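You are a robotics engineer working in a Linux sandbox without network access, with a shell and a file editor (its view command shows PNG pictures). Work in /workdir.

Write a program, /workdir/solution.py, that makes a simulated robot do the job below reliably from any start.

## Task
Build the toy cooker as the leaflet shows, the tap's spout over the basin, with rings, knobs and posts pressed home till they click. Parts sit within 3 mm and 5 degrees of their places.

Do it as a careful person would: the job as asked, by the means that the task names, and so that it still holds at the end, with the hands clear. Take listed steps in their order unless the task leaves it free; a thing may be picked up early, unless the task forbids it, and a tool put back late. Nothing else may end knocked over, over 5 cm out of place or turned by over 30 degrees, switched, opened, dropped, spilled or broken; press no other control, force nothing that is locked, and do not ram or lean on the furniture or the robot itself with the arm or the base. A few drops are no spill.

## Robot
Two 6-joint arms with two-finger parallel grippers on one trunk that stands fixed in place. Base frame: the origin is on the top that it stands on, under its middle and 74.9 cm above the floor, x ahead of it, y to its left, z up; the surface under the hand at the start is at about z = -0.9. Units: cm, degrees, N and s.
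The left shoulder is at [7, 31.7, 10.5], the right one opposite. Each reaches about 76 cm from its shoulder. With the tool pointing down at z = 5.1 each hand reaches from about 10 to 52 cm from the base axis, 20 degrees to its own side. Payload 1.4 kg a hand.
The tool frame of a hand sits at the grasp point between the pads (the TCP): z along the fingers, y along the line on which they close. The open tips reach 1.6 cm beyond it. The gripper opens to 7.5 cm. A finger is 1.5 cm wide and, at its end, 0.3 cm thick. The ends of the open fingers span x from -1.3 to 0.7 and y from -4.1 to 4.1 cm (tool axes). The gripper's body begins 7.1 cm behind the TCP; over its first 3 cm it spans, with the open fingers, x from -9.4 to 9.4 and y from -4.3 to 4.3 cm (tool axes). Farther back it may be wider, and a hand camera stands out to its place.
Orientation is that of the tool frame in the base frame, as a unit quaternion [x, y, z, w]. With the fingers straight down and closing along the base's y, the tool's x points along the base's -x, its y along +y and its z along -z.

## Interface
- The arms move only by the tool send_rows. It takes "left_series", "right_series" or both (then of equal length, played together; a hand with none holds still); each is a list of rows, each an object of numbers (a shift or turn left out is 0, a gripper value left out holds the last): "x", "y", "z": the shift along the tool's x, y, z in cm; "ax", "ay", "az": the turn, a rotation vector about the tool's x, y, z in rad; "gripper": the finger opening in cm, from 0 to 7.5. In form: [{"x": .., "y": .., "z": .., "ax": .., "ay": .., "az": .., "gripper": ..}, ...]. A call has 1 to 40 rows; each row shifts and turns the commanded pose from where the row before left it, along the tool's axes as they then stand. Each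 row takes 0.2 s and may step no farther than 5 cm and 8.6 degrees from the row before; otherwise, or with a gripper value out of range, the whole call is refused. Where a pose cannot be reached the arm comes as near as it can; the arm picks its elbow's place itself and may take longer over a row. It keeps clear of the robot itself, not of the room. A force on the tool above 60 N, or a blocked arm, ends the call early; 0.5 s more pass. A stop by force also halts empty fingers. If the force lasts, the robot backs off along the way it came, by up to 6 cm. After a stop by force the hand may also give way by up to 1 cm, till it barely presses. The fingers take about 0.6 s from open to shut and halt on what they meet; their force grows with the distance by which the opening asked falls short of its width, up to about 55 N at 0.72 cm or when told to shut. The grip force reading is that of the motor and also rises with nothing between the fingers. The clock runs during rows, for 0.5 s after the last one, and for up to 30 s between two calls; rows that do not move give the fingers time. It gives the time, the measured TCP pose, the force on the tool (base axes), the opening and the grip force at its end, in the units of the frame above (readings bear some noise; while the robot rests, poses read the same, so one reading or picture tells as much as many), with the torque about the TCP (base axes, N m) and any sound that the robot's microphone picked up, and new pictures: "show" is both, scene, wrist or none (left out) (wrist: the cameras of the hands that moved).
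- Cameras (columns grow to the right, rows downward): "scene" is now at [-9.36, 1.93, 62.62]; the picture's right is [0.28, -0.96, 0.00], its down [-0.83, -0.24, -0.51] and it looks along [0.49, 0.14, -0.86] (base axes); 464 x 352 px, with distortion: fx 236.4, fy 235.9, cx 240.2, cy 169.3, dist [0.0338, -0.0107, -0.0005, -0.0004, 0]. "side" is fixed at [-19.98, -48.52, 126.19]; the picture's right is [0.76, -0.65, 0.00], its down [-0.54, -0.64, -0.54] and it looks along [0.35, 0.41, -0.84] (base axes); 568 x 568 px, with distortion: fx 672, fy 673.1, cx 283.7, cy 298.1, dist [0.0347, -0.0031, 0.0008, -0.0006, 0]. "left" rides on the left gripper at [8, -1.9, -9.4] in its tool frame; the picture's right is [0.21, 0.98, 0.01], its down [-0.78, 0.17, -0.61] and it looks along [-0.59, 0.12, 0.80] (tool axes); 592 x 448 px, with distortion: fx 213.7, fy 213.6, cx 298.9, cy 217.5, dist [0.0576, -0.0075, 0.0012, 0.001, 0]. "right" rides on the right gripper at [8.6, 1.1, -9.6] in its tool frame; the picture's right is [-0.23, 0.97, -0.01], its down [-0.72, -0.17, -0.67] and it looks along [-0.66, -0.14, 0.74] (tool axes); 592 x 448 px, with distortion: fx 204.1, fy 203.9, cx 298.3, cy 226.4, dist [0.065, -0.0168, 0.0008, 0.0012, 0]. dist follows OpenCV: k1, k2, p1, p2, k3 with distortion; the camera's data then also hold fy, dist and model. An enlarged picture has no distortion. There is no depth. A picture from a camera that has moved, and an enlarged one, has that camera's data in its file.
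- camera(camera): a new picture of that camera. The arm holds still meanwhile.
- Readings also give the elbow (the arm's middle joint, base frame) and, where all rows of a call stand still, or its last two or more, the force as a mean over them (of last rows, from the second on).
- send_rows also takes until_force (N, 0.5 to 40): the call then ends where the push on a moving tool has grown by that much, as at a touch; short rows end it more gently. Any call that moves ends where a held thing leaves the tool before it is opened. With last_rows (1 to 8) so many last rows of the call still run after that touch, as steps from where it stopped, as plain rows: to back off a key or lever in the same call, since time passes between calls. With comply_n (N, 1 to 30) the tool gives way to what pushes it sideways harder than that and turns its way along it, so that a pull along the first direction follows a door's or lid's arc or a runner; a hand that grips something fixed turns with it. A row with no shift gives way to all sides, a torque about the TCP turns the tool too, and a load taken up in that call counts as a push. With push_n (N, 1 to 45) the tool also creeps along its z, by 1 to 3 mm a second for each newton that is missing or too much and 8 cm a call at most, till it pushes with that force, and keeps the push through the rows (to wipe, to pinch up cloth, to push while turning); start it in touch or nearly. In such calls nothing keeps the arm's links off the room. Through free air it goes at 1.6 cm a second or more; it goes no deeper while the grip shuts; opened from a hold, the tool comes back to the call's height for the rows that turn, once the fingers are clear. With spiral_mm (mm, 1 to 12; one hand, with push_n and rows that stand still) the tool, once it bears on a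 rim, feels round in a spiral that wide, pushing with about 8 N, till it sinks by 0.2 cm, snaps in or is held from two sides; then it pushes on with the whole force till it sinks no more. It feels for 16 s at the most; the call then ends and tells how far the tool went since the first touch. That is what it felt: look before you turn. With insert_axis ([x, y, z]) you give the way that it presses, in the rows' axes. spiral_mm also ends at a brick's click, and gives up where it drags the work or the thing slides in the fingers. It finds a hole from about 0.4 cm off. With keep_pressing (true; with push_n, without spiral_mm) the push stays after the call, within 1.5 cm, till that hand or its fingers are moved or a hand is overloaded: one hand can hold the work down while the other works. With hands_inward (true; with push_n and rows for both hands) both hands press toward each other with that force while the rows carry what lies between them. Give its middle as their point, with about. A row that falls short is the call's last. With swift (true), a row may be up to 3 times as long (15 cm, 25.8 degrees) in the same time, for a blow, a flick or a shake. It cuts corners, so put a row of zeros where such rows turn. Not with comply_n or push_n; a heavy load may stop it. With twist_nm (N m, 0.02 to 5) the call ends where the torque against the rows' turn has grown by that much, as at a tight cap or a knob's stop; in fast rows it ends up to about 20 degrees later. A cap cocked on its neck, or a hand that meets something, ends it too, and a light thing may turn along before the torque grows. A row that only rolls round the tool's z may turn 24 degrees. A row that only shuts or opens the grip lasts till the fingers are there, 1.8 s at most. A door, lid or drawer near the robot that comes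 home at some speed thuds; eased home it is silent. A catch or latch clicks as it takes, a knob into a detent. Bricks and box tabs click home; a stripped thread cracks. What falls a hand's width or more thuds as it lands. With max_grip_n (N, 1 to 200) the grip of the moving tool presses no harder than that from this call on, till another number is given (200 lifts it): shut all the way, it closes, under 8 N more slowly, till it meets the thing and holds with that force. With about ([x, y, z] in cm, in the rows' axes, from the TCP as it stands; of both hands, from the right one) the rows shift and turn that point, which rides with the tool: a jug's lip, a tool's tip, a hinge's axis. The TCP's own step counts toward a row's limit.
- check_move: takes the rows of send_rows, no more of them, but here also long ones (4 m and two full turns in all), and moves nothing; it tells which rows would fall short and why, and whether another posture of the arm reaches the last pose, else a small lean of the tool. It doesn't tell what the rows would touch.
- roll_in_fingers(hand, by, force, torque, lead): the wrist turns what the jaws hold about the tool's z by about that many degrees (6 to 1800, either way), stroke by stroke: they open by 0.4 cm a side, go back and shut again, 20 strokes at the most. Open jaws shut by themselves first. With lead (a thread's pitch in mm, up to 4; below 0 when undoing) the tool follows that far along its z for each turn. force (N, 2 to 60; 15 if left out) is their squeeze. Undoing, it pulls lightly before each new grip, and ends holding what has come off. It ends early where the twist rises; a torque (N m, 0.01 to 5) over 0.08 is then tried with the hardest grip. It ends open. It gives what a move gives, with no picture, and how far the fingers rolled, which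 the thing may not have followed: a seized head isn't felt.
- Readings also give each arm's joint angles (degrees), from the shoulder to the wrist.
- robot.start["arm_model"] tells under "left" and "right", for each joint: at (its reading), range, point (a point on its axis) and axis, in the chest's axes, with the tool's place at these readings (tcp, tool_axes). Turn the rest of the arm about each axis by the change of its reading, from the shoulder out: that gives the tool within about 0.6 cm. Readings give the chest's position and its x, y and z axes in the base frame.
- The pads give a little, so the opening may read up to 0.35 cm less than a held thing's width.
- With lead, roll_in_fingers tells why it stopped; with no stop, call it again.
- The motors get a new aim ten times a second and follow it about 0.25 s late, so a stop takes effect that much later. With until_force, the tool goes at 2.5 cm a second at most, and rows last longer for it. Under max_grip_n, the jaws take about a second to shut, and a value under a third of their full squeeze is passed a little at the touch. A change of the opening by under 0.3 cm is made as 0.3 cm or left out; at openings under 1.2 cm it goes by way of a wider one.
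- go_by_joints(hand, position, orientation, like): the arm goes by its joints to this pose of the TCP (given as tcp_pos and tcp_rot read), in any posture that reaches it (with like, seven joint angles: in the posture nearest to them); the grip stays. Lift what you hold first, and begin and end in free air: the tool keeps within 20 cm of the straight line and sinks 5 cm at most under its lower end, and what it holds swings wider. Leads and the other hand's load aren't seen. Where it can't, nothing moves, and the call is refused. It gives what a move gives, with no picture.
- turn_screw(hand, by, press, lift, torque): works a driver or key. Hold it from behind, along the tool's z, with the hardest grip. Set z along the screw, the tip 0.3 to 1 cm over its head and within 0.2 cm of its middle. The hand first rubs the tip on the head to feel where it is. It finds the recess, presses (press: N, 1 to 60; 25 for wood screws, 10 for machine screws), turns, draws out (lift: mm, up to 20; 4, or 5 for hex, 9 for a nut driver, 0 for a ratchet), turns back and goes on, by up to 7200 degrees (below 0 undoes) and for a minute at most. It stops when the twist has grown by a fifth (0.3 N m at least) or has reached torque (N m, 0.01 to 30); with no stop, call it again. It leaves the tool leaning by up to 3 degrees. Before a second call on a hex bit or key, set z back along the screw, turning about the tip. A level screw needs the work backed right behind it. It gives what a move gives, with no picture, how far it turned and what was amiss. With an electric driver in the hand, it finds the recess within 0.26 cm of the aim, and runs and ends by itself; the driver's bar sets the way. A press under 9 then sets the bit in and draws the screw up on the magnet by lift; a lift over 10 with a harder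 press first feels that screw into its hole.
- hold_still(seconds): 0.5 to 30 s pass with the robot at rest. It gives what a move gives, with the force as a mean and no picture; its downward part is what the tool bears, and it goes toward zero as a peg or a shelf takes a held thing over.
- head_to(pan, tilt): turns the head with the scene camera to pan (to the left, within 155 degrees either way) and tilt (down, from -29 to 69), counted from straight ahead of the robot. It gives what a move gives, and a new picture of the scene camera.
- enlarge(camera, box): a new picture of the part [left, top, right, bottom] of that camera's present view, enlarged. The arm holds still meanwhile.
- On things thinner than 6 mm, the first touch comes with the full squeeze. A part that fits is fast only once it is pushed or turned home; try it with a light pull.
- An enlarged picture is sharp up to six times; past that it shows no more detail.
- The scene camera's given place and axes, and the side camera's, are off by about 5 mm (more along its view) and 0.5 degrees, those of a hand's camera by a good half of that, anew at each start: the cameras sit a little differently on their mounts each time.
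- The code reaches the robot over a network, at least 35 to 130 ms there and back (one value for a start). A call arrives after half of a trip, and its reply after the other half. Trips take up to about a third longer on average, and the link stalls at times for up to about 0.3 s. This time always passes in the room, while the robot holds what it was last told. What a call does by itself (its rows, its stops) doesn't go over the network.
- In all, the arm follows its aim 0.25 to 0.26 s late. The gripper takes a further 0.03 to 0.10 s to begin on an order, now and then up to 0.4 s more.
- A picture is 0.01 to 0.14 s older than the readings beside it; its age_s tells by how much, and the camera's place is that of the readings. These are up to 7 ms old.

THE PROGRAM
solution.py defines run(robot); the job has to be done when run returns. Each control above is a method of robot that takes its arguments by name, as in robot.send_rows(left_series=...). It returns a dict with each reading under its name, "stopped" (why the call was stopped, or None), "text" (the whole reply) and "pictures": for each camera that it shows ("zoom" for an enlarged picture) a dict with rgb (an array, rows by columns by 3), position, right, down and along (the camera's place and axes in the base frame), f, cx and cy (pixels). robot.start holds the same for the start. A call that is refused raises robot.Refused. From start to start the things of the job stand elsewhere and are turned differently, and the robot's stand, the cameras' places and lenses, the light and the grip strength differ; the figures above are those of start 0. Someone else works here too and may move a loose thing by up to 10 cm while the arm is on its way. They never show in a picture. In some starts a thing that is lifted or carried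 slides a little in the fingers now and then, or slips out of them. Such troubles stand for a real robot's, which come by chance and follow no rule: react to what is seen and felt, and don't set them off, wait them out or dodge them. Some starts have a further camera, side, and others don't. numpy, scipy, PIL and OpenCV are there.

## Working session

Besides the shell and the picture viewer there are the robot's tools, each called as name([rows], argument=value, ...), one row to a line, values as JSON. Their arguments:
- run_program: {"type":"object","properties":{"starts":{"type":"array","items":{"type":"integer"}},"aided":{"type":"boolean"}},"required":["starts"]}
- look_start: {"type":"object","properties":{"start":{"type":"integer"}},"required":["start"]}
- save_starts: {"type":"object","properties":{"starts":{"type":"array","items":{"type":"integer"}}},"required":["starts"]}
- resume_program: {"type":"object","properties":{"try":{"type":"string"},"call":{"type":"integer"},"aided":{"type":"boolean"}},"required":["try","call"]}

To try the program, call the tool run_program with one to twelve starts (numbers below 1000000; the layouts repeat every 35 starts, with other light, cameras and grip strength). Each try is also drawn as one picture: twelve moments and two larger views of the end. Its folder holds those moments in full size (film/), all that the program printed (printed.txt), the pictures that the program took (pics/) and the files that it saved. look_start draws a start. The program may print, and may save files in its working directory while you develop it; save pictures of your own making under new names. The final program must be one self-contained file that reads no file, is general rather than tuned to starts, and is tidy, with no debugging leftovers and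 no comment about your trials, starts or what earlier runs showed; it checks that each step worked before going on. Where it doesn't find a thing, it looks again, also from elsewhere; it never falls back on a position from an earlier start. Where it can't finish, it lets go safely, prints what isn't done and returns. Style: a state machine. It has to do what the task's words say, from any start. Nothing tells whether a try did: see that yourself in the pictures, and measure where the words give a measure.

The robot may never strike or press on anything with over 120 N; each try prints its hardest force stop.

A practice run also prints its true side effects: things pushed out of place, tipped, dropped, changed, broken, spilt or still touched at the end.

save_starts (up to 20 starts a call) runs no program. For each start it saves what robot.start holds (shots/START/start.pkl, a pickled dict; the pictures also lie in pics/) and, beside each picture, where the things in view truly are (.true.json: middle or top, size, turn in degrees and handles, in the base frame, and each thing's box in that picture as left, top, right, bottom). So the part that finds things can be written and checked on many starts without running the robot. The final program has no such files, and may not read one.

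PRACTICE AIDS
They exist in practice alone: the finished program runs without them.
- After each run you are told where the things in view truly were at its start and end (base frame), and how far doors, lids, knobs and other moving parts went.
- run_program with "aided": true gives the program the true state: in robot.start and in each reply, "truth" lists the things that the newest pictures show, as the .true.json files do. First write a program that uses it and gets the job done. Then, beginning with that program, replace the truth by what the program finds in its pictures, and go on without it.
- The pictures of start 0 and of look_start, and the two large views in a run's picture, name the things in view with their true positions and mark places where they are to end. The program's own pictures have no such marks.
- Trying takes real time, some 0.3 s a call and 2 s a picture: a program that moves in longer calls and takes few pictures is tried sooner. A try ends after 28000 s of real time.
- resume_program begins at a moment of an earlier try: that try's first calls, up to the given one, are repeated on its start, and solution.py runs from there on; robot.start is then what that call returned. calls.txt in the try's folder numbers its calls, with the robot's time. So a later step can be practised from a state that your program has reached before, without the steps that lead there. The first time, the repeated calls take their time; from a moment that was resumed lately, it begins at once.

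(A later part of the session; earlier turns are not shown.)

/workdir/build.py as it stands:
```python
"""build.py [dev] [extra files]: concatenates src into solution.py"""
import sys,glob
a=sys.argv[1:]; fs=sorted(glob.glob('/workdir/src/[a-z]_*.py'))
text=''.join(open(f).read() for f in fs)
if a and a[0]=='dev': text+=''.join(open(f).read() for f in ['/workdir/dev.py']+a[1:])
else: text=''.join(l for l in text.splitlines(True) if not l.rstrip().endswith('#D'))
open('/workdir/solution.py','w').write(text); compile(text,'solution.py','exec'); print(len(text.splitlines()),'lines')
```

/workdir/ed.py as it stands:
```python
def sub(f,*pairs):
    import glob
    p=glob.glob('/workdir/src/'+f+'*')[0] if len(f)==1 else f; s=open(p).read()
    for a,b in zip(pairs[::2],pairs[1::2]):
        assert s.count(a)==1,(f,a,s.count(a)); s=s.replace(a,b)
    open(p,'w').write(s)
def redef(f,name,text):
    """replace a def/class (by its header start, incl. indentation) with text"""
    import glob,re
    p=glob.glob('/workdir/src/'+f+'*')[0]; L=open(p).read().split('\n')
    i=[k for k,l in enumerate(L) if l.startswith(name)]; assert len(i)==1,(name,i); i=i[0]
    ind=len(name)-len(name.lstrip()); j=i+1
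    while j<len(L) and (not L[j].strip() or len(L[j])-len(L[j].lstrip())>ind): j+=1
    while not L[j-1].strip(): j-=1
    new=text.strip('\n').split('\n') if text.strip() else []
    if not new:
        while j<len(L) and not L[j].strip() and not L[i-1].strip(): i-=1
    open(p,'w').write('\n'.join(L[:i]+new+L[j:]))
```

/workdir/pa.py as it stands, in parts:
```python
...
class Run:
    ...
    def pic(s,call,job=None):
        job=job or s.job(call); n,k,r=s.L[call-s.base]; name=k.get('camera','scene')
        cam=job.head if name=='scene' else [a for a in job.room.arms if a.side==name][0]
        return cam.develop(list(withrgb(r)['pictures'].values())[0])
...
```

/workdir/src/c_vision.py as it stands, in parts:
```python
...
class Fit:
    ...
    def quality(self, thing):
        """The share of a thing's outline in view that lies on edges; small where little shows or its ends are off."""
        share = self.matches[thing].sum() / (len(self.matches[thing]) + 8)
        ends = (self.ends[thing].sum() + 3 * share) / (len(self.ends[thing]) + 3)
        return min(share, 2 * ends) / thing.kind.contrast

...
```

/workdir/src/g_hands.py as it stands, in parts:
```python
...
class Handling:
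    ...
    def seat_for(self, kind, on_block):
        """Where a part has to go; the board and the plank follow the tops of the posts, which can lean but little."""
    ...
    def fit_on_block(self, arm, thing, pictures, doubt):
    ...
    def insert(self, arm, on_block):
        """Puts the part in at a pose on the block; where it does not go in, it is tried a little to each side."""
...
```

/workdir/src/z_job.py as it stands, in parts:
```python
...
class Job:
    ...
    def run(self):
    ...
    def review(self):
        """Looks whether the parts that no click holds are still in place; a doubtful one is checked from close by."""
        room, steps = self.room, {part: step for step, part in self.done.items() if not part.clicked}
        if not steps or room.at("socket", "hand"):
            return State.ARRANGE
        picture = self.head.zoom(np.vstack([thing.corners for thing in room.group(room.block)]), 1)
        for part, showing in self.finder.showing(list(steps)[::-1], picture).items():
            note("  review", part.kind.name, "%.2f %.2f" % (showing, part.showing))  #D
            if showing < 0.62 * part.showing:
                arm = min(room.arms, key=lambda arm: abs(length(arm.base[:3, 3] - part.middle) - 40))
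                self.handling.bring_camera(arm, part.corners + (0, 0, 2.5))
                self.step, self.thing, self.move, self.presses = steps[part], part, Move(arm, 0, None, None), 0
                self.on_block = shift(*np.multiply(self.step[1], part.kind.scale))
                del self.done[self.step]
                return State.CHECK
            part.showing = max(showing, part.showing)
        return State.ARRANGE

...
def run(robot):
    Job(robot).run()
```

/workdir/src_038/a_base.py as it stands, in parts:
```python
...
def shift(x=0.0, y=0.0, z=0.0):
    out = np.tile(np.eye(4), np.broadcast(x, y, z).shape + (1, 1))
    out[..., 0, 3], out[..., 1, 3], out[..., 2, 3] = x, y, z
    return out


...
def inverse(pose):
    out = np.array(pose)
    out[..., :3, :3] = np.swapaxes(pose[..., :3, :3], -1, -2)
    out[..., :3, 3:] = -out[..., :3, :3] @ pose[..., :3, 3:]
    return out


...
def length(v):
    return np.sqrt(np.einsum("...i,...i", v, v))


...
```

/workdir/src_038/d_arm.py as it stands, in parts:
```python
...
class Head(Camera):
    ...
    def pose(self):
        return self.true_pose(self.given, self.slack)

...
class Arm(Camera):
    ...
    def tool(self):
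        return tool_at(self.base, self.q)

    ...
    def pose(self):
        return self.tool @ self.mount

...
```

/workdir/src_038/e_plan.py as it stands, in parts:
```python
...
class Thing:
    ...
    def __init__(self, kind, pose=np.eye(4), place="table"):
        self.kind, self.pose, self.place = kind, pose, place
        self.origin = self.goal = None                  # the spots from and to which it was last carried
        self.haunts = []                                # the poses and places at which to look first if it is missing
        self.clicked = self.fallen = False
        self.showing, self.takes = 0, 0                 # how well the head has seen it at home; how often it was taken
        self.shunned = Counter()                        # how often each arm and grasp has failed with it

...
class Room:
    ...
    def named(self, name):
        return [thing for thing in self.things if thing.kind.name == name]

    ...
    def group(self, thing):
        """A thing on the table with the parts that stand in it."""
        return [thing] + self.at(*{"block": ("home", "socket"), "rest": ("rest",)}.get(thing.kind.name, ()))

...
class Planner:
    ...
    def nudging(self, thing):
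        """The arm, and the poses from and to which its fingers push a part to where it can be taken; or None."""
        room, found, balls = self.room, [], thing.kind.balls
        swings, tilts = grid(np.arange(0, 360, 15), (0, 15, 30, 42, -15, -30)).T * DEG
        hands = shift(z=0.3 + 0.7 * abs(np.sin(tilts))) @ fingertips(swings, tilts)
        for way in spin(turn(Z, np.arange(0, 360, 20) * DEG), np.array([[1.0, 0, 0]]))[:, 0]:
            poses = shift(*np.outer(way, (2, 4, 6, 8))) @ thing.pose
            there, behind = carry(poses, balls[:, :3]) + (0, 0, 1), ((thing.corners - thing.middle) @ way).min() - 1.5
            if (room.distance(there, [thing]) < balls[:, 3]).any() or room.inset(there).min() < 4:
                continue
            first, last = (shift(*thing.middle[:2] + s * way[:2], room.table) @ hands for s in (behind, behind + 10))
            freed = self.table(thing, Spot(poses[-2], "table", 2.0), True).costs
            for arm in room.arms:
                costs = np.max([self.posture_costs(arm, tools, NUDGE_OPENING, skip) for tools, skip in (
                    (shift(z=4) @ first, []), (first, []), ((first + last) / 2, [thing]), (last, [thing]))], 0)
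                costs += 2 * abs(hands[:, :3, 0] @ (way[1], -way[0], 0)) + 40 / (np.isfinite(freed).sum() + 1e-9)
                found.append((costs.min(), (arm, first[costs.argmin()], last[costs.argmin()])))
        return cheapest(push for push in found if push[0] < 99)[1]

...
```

```bash
cd /workdir && ./py <<'E'
from ed import *
sub('e','''        self.clicked = self.fallen = False
''','''        self.on_block = None                            # the pose, from the block, at which it has been put in
        self.clicked = self.fallen = False
''')
sub('z','''                self.on_block = shift(*np.multiply(self.step[1], part.kind.scale))
''','''                self.on_block = part.on_block
''')
E
python3 build.py dev; cat > tlean.py <<'E'
from pa import *
import re,sys,time
def test(run,seeds=3):
    R=Run(run); c=None; inverse,shift=G['inverse'],G['shift']
    for l in open(R.d+'/notes.txt'):
        if 'CHOSE' in l: c=l; n=0; last=-1
        if c and ('CHOSE board' in c or 'CHOSE plank' in c) and 'measure q' in l and n<2:
            call=int(l[1:].split()[0])
            if call==last: continue
            last=call; n+=1
            if n==1 and '249' not in run: continue
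            calls=[call]
            while R.L[calls[0]-1][0] in('camera','enlarge','head_to'): calls.insert(0,calls[0]-1)
            calls=[k for k in calls if R.L[k][0]!='head_to']
            out=[]
            for seed in range(seeds):
                job=R.job(call); pics=[R.pic(k) for k in calls]; arm=job.move.arm; t=arm.load; t.pose=arm.tool@arm.grip
                b=job.room.block; s=b.kind.scale
                for p in job.room.named('post'): p.on_block=shift(np.sign((inverse(b.pose)@p.pose)[0,3])*11.8*s,6.9*s,-2.2*s); p.pose=b.pose@p.on_block
                fit=job.handling.fit_on_block(arm,t,pics,1)
                ps=sorted(job.room.named('post'),key=lambda p:p.on_block[0,3])
                lean=np.concatenate([(inverse(b.pose)@p.pose@shift(z=12.7*s)-p.on_block)[:2,3] for p in ps])
                d=G['untwist'](inverse(job.handling.seat_for(t.kind,job.on_block))@t.pose)
                out.append('%.2f q%.2f %.2f %s'%(abs(lean).max(),*[fit.quality(p) for p in ps],np.r_[d[:2],d[5]*11].round(2)))
            print(run[-3:],call,t.kind.name,' | '.join(out),flush=True)
for r in sys.argv[1:]: test(r)
E
(python3 tlean.py 038_start249 038_start250 038_start255 037_start237 038_start245 038_start246 > tmp/s1.txt 2>&1 &  python3 tlean.py 038_start247 038_start248 038_start251 038_start252 038_start253 038_start254 038_start256 > tmp/s2.txt 2>&1; wait); cat tmp/s1.txt tmp/s2.txt
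```

```text
2782 lines
249 718 board 0.07 q0.65 0.78 [-0.26 -0.17 -0.13] | 0.07 q0.65 0.78 [-0.26 -0.17 -0.13] | 0.07 q0.65 0.78 [-0.26 -0.17 -0.13]
249 722 board 0.07 q0.66 0.75 [ 0.07 -0.3   0.01] | 0.07 q0.66 0.75 [ 0.07 -0.3   0.01] | 0.07 q0.66 0.76 [ 0.07 -0.3   0.02]
250 723 board 0.09 q0.57 0.77 [ 0.06  0.12 -0.05] | 0.09 q0.56 0.77 [ 0.07  0.09 -0.03] | 0.09 q0.57 0.77 [ 0.07  0.09 -0.02]
250 795 plank 0.05 q0.76 0.69 [0.1  0.02 0.09] | 0.05 q0.77 0.69 [0.1  0.02 0.09] | 0.05 q0.76 0.68 [ 0.12 -0.04  0.08]
255 726 board 0.08 q0.76 0.71 [ 0.04 -0.08  0.  ] | 0.08 q0.75 0.71 [ 0.04 -0.08  0.  ] | 0.08 q0.76 0.71 [ 0.04 -0.08  0.  ]
255 830 plank 0.01 q0.86 0.79 [ 0.03 -0.06  0.04] | 0.01 q0.86 0.79 [ 0.03 -0.07  0.04] | 0.01 q0.86 0.79 [ 0.03 -0.06  0.04]
237 858 board 0.04 q0.75 0.77 [-0.17  0.06 -0.09] | 0.04 q0.75 0.77 [-0.17  0.06 -0.09] | 0.04 q0.75 0.77 [-0.17  0.06 -0.09]
237 933 plank 0.05 q0.55 0.74 [-0.23  0.33  0.08] | 0.05 q0.56 0.74 [-0.23  0.33  0.08] | 0.05 q0.58 0.74 [-0.25  0.33  0.08]
245 810 board 0.06 q0.70 0.61 [ 0.06 -0.1  -0.02] | 0.06 q0.70 0.62 [ 0.06 -0.1  -0.02] | 0.06 q0.70 0.62 [ 0.06 -0.1  -0.02]
245 877 plank 0.03 q0.62 0.65 [-0.11 -0.01  0.01] | 0.03 q0.62 0.65 [-0.11 -0.01  0.01] | 0.03 q0.62 0.65 [-0.11 -0.03  0.01]
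246 1010 board 0.04 q0.77 0.74 [-0.32 -0.2  -0.  ] | 0.04 q0.77 0.74 [-0.32 -0.2  -0.  ] | 0.04 q0.77 0.74 [-0.32 -0.2  -0.  ]
246 1133 plank 0.01 q0.00 0.54 [0.02 0.02 0.05] | 0.01 q0.00 0.55 [0.03 0.02 0.05] | 0.01 q0.00 0.52 [0.02 0.02 0.05]
247 855 board 0.06 q0.76 0.55 [-0.01  0.08  0.04] | 0.06 q0.76 0.55 [-0.01  0.08  0.04] | 0.06 q0.76 0.55 [-0.01  0.08  0.04]
247 961 plank 0.06 q0.73 0.55 [ 0.04  0.21 -0.01] | 0.06 q0.73 0.55 [ 0.05  0.2  -0.01] | 0.06 q0.73 0.55 [ 0.05  0.2  -0.01]
248 641 board 0.06 q0.80 0.78 [-0.18  0.09  0.02] | 0.06 q0.80 0.78 [-0.18  0.09  0.02] | 0.06 q0.80 0.78 [-0.18  0.09  0.02]
248 715 plank 0.05 q0.79 0.00 [-0.18  0.16  0.01] | 0.05 q0.79 0.00 [-0.18  0.16  0.01] | 0.05 q0.79 0.00 [-0.18  0.16  0.01]
251 874 board 0.07 q0.64 0.63 [-0.22  0.07  0.12] | 0.06 q0.64 0.63 [-0.22  0.07  0.12] | 0.07 q0.64 0.63 [-0.22  0.07  0.12]
251 970 plank 0.08 q0.61 0.63 [-0.04  0.14  0.06] | 0.09 q0.57 0.62 [-0.02  0.05 -0.02] | 0.08 q0.61 0.63 [-0.04  0.14  0.06]
252 717 board 0.06 q0.65 0.69 [-0.04 -0.03 -0.09] | 0.06 q0.65 0.68 [-0.05 -0.02 -0.1 ] | 0.06 q0.65 0.68 [-0.05 -0.02 -0.1 ]
252 787 plank 0.07 q0.69 0.61 [-0.16 -0.14  0.06] | 0.07 q0.69 0.61 [-0.16 -0.14  0.06] | 0.07 q0.69 0.61 [-0.16 -0.14  0.06]
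253 604 board 0.04 q0.76 0.73 [-0.05  0.03 -0.01] | 0.04 q0.76 0.73 [-0.04  0.03 -0.01] | 0.04 q0.76 0.73 [-0.05  0.03 -0.01]
253 679 plank 0.05 q0.69 0.83 [-0.04  0.12  0.16] | 0.05 q0.70 0.83 [-0.04  0.12  0.16] | 0.05 q0.70 0.83 [-0.04  0.12  0.16]
254 707 board 0.06 q0.75 0.71 [-0.07 -0.26 -0.12] | 0.06 q0.75 0.71 [-0.07 -0.26 -0.12] | 0.06 q0.75 0.71 [-0.07 -0.26 -0.12]
254 780 plank 0.03 q0.86 0.70 [-0.36 -0.01  0.15] | 0.02 q0.86 0.70 [-0.36 -0.01  0.16] | 0.02 q0.86 0.71 [-0.36 -0.01  0.16]
256 965 board 0.04 q0.72 0.61 [-0.   -0.18 -0.06] | 0.04 q0.72 0.61 [-0.   -0.18 -0.06] | 0.04 q0.72 0.61 [-0.   -0.18 -0.06]
256 1040 plank 0.04 q0.00 0.84 [0.08 0.11 0.07] | 0.02 q0.00 0.83 [0.24 0.14 0.07] | 0.02 q0.00 0.82 [0.25 0.14 0.07]
```

```bash
cd /workdir && grep -n "tap" runs/038_start256/notes.txt | grep -v "review" | sed -n '1,8p;32,60p' | cut -c1-140; sed -n 28,200p src/f_survey.py
```

```text
53:[87 34]   look tap [48.46 75.54] 0.35
54:[88 34]   look tap [41.31 66.35] 0.00
55:[90 36]   look tap [36.2  74.52] 0.22
56:[91 38]   look tap [37.22 77.58] 0.24
58:[94 41]   look tap [-15.88  72.47] 0.10
59:[95 43]   look tap [18.84 62.26] 0.40
60:[96 45]   look tap [51.52 -4.11] 0.21
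61:[98 47]   look tap [ 78.07 -21.47] 0.00
180:[287 98]   look tap [-10.77  74.52] 0.12
181:[288 98]   look tap [57.65 54.09] 0.00
182:[291 100]   look tap [46.42 73.5 ] 0.09
183:[292 102]   look tap [30.08 83.71] 0.06
184:[293 103]   look tap [46.42 76.56] 0.05
185:[294 104]   look tap [58.67 63.28] 0.00
186:[297 105]   look tap [42.33 -8.2 ] 0.00
187:[298 106]   look tap [-15.88  16.31] 0.00
188:[299 106]   look tap [-14.86  21.42] 0.00
189:[300 106]   look tap [-18.94  40.82] 0.00
190:[303 109]   look tap [21.91 62.26] 0.87
191:[303 109] FOUND tap [22.14 63.59  0.24] 0.87 [-1.    0.   -0.05] table
196:[307 110] CHOSE tap 16.7 left 8 table tilt 123
198:[310 110] locate tap q 0.86 c 0.97 [-0.08  0.03 -0.02  0.   -0.   -0.52] ['0.86']
199:[314 111] locate tap q 0.02 c -0.11 [ 0.22  0.01 -0.03 -0.    0.    1.49] ['0.03']
200:[314 111] locate tap q 0.09 c 0.26 [ 3.89 -0.58 -0.06 -0.    0.   20.54] ['0.10']
201:[314 111] locate tap q 0.02 c -0.07 [ 0.1   0.1   0.02  0.   -0.   -0.81] ['0.03']
202:[314 111] TROUBLE the tap is not where it was
208:[331 112]   recall tap 0.00
209:[332 114]   look tap [41.31 66.35] 0.00
210:[333 116]   look tap [46.42 75.54] 0.34
211:[335 118]   look tap [36.2  74.52] 0.07
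212:[337 119]   look tap [-13.83  39.8 ] 0.09
214:[340 120]   recall tap 0.00
215:[341 122]   look tap [-15.88  72.47] 0.09
216:[342 124]   look tap [52.54 -4.11] 0.24
217:[344 126]   look tap [ 78.07 -21.47] 0.01
218:[346 128]   look tap [43.35 77.58] 0.10
219:[351 128]   recall tap 0.00


class Finder:
    """Looks for things on the table: first by their colours, then by their outlines."""

    def __init__(self, room):
        self.room, self.refuted = room, {}              # by kind and camera, where a closer look has found nothing

    def perches(self, thing):
        """The things on top of which a part that has fallen may lie and show."""
        return self.room.named("rest" if thing.kind.name == "post" else "block") * thing.fallen

    def cells(self, step, round_about=(25, 0), reach=95, perches=()):
        """Points that the arms can get at, on the free part of the table and on top of those things."""
        points = grid(*[np.arange(-reach, reach + 0.01, step)] * 2, [self.room.table]) + (*round_about[:2], 0)
        free = (self.room.inset(points) > 1) & (length(points[:, :2] - round_about[:2]) <= reach)
        free &= np.min([length(points[:, :2] - base[:2]) for base in ARM_BASES.values()], 0) < 78
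        free &= box_distance(points, ROBOT_BOXES) > 1.5
        for thing in self.room.at("table"):
            under = box_distance(carry(inverse(thing.pose), points + (0, 0, 1)), thing.kind.boxes[:1]) < 0.4
            points[under, 2] = thing.corners[:8, 2].max()
            free &= ~under | (thing in perches)
        return points[free]

    def top_view(self, pictures, maps, height=0.0):
        """The highest value that the pictures' maps have at that height over each cell of the room's grid."""
        cells = np.insert(np.indices(Room.CELLS[:2], float).reshape(2, -1).T, 2, self.room.table + height, 1)
        return np.max([lookup(image, picture.pixels(cells + Room.CORNER)) for picture, image in zip(pictures, maps)],
                      0).reshape(Room.CELLS[:2])

    def map_table(self, pictures):
        top = ndimage.binary_opening(self.top_view(pictures, [p.colour("table") for p in pictures]) > 0.6, iterations=1)
        labels, count = ndimage.label(top)
        sizes = np.bincount(labels[top], minlength=count + 1)
        if sizes.max() < 1000:
            raise Trouble("the table is not to be seen")
        cells = np.argwhere(sizes[labels] > 120) + Room.CORNER[:2]
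        corners = cv2.boxPoints(cv2.minAreaRect(cells.astype(np.float32)))
        self.room.edges = ConvexHull(corners).equations - (0, 0, 1)

    def map_clutter(self, pictures):
        """Takes whatever is neither table nor known for an obstacle, as high as the pictures allow it to be."""
        strange = [picture.strange(self.room.things) for picture in pictures]
        inside = self.room.inset(np.moveaxis(np.indices(Room.CELLS[:2]), 0, -1) + Room.CORNER[:2]) > 2.5
        standing = ndimage.binary_opening(inside & (self.top_view(pictures, strange) > 0))
        tallest = 2 * ndimage.maximum_filter(ndimage.distance_transform_edt(standing), 15)
        heights = np.zeros(Room.CELLS[:2])
        for height in range(int(tallest.max())):
            standing &= (self.top_view(pictures, strange, height) > 0) & (height < tallest)
            heights += standing
        self.room.set_clutter(heights)

    def candidates(self, group, lies, pictures, cells, count):
        """The poses on these cells at which a group of things has the right colours, the best first."""
        kind, found = group[0].kind, []
        members = [(t.kind, inverse(group[0].pose) @ t.pose) for t in group
                   if t is group[0] or (t.place, t.kind.name) == ("rest", "post")]
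        stands = kind.stands(lies, 12)
        for picture in pictures:
            known = np.pad(picture.covered([t for t in self.room.things if t not in self.perches(group[0])]), 1)
            maps = [np.where(known, np.float32(0.2), picture.colour(part.colour)) for part, _ in members]
            for stand in stands:
                probes = cells[:, None] + carry(stand @ members[-1][1], members[-1][0].skin[:3])
                poses = shift(*cells[lookup(maps[-1], picture.pixels(probes)).mean(1) > 0.25].T) @ stand
                poses = poses[self.room.inset(carry(poses, kind.corners[:8])).min(1) > -3]
                scores = np.mean([colour_match(picture, part, inverse(picture.pose) @ poses @ place, image)
                                  for (part, place), image in zip(members, maps)], 0)
                best = np.argsort(-scores)[:300 // len(stands) + 10]
                found += [(scores[i], poses[i]) for i in best if scores[i] > 0.15]
        chosen, middle = [], shift(*kind.middle)
        for _, pose in sorted(found, key=lambda pair: -pair[0]):
            if len(chosen) < count:
                distances, angles = gap(np.reshape(chosen, (-1, 4, 4)) @ middle, pose @ middle)
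                if not ((distances < 0.25 * kind.radius + 1.5) & (angles < 30 * DEG)).any():
                    chosen.append(pose)
        return chosen

    def in_sight(self, thing, picture):
        """The share of a thing that neither the robot nor a large thing hides in a picture."""
        points = carry(thing.pose, thing.kind.skin)
        there = carry(inverse(picture.pose), points)
        concealed = self.room.concealed(points, picture.pose[None, :3, 3]) & (not thing.kind.large)
        return (picture.holds(picture.project(there)) & ~picture.behind_robot(there) & ~concealed).mean()

    def match(self, group, pose, picture, reach, degrees, rounds):
        """Fits a group to a picture near a pose; gives a merit from 0 to 1, the pose, and the share in sight."""
        things = copy_at(group, pose)
        plays = [sliding(things, reach, degrees)]
        plays += [leaning(t, 0.06, 2 if t.kind.name == "board" else 0.3) for t in things[1:] if t.place == "rest"]
        fit = Fit([picture], things, plays, [thing for thing in self.room.things if thing not in group])
        fit.search(things[:4], rounds, 200 * len(plays)).polish()
        merits = [fit.merit(thing) for thing in things[:len(plays)]]
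        merit = min(np.mean(merits), 1.2 * merits[0]) * ramp(fit.colour(things[0]), 0.05, 0.4)
        self.fit = fit  #D
        return merit, things[0].pose, self.in_sight(things[0], picture)

    def confirm(self, group, view, camera):
        """Whether a group still stands about where it did, as far as a view or else a closer look can tell."""
        merit, pose, shown = self.match(group, group[0].pose, view, 0.2, 1, 0)
        if merit < 0.4 and shown > 0.7:
            merit, pose, _ = self.match(group, group[0].pose, camera.zoom(group[0].corners, 3), 0.4, 4, 6)
            note("confirm", group[0].kind.name, "%.2f" % merit)  #D
            if merit < 0.3:
                return False
            set_down(group, pose)
        return True

    def showing(self, parts, picture):
        """How well those of these parts that are in view show at their places on the block."""
        block = self.room.block
        fit = Fit([picture], [block] + parts, [Play([picture], block.pose, 0.4, 0.6)], self.room.things)
        fit.search([block], 7).polish(0.15)
        self.fit = fit  #D
        return {part: fit.quality(part) for part in parts if fit.shows(part)}

    def judge(self, group, pose, picture, reach, degrees, trust=1.0):
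        """The merit and the pose of a find; a small part has to be in plain sight."""
        merit, pose, shown = self.match(group, pose, picture, reach, degrees, 6)
        return trust * merit * (1 if group[0].kind.large else ramp(shown, 0.4, 0.9)), pose

    def recognise(self, group, picture, near):
        """The merit and the pose of the best fit of a group near a point."""
        kind, fits = group[0].kind, [(0, None)]
        cells = self.cells(0.7 + kind.radius / 30, near, 3, self.perches(group[0]))
        for i, lie in enumerate(kind.lies):
            trust = 0.75 if kind.round and i else 1                     # plain sides fit more easily than the top
            for pose in self.candidates(group, [lie], [picture], cells, 5 if kind.name == "tap" else 3):
                if best_of(fits)[0] * kind.contrast < 0.7 * trust:
                    fits.append(self.judge(group, pose, picture, 0.4 + kind.radius / 25, 8, trust))
        merit, best = best_of(fits)
        if merit > 0.1:
            fits += [self.judge(group, pose, picture, 0.25, 3) for pose in self.lookalikes(kind, best)]
        return best_of(fits)

    def lookalikes(self, kind, pose):
        """The poses that are easily taken for this one: turned end for end, or rolled about the long axis."""
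        if kind.name == "rest":
            return [pose @ shift(y=2 * REST["post_y"] * kind.scale) @ turn(Z, np.pi)]
        if kind.name == "post" and pose[2, 2] < 0.5:
            over = shift(z=POST["shoulder"] * kind.scale) @ UPSIDE_DOWN
            return [pose @ over, pose @ turn(Z, np.pi / 2), pose @ over @ turn(Z, np.pi / 2)]
        rolled = [turn(Z, heading(pose @ ON_ITS_SIDE) - heading(lie @ ON_ITS_SIDE)) @ lie for lie in kind.lies]
        return [shift(*(pose - other)[:2, 3], self.room.table) @ other for other in rolled if kind.name == "tap"]

    def find(self, group, views, camera):
        """Takes closer looks where a missing group last was, and at likely places in the views, till it is found."""
        first, kind, looked_at = group[0], group[0].kind, []
        least, area = (0.62, (first.middle, 33)) if kind.name == "post" else (0.38, ())     # floors are of wood too
        found, refuted = [(least, None, None)], self.refuted.setdefault((kind.name, camera), [])

        def closer_look(pose):
            return camera.zoom(np.vstack([thing.corners for thing in copy_at(group, pose)]), 3)

        for pose, place in first.haunts * (camera.name == "scene"):
            if all(gap(pose, twin.pose)[0] > 2 for twin in self.room.named(kind.name)):
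                first.place = place
                found.append((*self.judge(group, pose, closer_look(pose), 0.6, 4), place))
                note("  recall", kind.name, "%.2f" % found[-1][0])  #D
        first.place, cells = "table", self.cells(0.8 + kind.radius / 18, *area, perches=self.perches(first))
        for pose in self.candidates(group, kind.lies, views, cells, 60):
            middle = Thing(kind, pose).middle
            if len(looked_at) == 4 or best_of(found)[0] > least + 0.17:
                break
            if all(length(middle - point) > 3 for point in refuted + looked_at):
                looked_at.append(middle)
                found.append((*self.recognise(group, closer_look(pose), middle), "table"))
                note("  look", kind.name, middle[:2], "%.2f" % found[-1][0])  #D
                if found[-1][0] < least - 0.1:
                    refuted.append(middle)
        _, pose, place = best_of(found)
        if place:
            first.place = place
            self.room.missing.remove(group)
```

```bash
cd /workdir && awk -F'[][ ]' '$2>=351 && $2<=560' runs/038_start256/notes.txt | grep "FOUND\|CHOSE\|width\|TROUBLE\|locate\|EXPLORE" | cut -c1-140; ./mc 4 440 038_start256:95,240,303,310,314,331,260,272
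```

```text
[389 157] FOUND tap [29.07 59.    0.3 ] 0.68 [-1.    0.   -0.05] table
[393 159] CHOSE tap 19.4 left 0 table tilt 93
[396 159] locate tap q 0.68 c 0.88 [-0.13  0.02 -0.15  0.    0.    0.26] ['0.77']
[400 159] locate tap q 0.72 c 0.87 [-0.01 -0.02  0.05 -0.    0.    0.49] ['0.83']
[405 159] width 4.41 4.57 [ 0.07  0.02  0.13  0.12  0.41 -0.14]
[422 161] CHOSE tap 12.9 left 7 socket tilt 58
[425 161] locate tap q 0.61 c 0.78 [-0.1  -0.37 -0.08  0.    0.   -2.5 ] ['0.61']
[429 161] locate tap q 0.65 c 0.78 [-0.09  0.03 -0.03  0.   -0.    1.48] ['0.65']
[434 161] width 4.41 4.57 [ 0.21 -0.09  0.22  0.06  0.19  0.01]
[475 165] CHOSE tap 1.3 left 182 home tilt 0
[481 166] locate tap q 0.67 c 0.66 [ 0.   -0.01  0.06 -0.27  0.48  0.14] ['0.73', '0.67']
[487 166] locate tap q 0.71 c 0.62 [ 0.01 -0.02 -0.   -0.24 -0.66  0.39] ['0.73', '0.71']
[492 166] width 1.33 1.37 [-0.06 -0.02 -0.08 -0.01 -0.04  0.26]
[538 171] CHOSE ring 2.9 left 2 home tilt 16
[541 171] locate ring q 0.75 c 0.68 [-0.02 -0.08 -0.11  0.    0.    0.  ] ['0.75']
[545 172] locate ring q 0.74 c 0.62 [ 0.08 -0.03  0.19  0.    0.    0.  ] ['0.74']
[549 172] width 5.5 5.62 [-0.01 -0.05 -0.04  0.02  0.39  0.06]
```

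View /workdir/v/a.png

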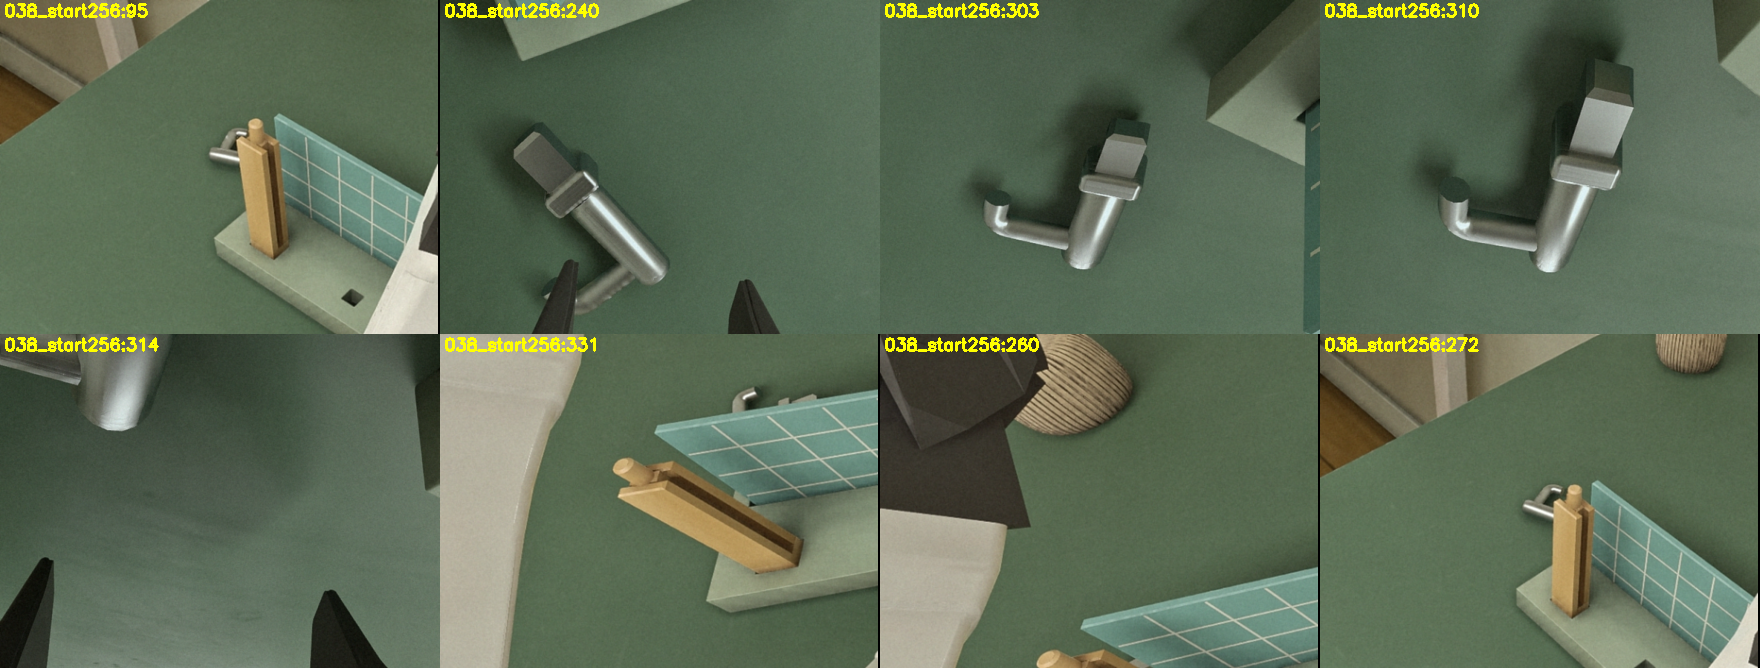

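```bash
cd /workdir && grep -n "def lose" -A14 src/e_plan.py; ./py <<'E'
from ed import *
sub('z','''        for arm in room.arms:
            if room.missing and not arm.load:
                postures, _, seen''','''        for pose, _ in (haunt for group in room.missing for haunt in group[0].haunts[:1]):
            unseen[length(cells - pose[:3, 3]) < 12] *= 4
        for arm in room.arms:
            if room.missing and not arm.load:
                postures, _, seen''')
E
python3 build.py dev; python3 lint.py; cp -r src src_039
```

```text
76:    def lose(self, group, *haunts):
77-        group[0].haunts = haunts or [(group[0].pose, group[0].place)]
78-        self.things = [thing for thing in self.things if thing not in group]
79-        self.missing.append(group)
80-
81-    @staticmethod
82-    def lift_for(thing):
83-        """How far a part has to go straight up to come free."""
84-        return {"table": 2.0, "rest": 2.2, "socket": thing.kind.entry + 1}[thing.place]
85-
86-    def set_clutter(self, heights):
87-        """Takes the height of whatever else stands on each cell of the table."""
88-        self.heights = heights  #D
89-        free = np.arange(self.CELLS[2]) + 1 > heights[:, :, None]
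90-        self.clutter = np.full(self.CELLS, self.FAR, np.float32)
2784 lines
undefined STOP in snapshot
undefined RESUME in run
undefined PATCH in run
```

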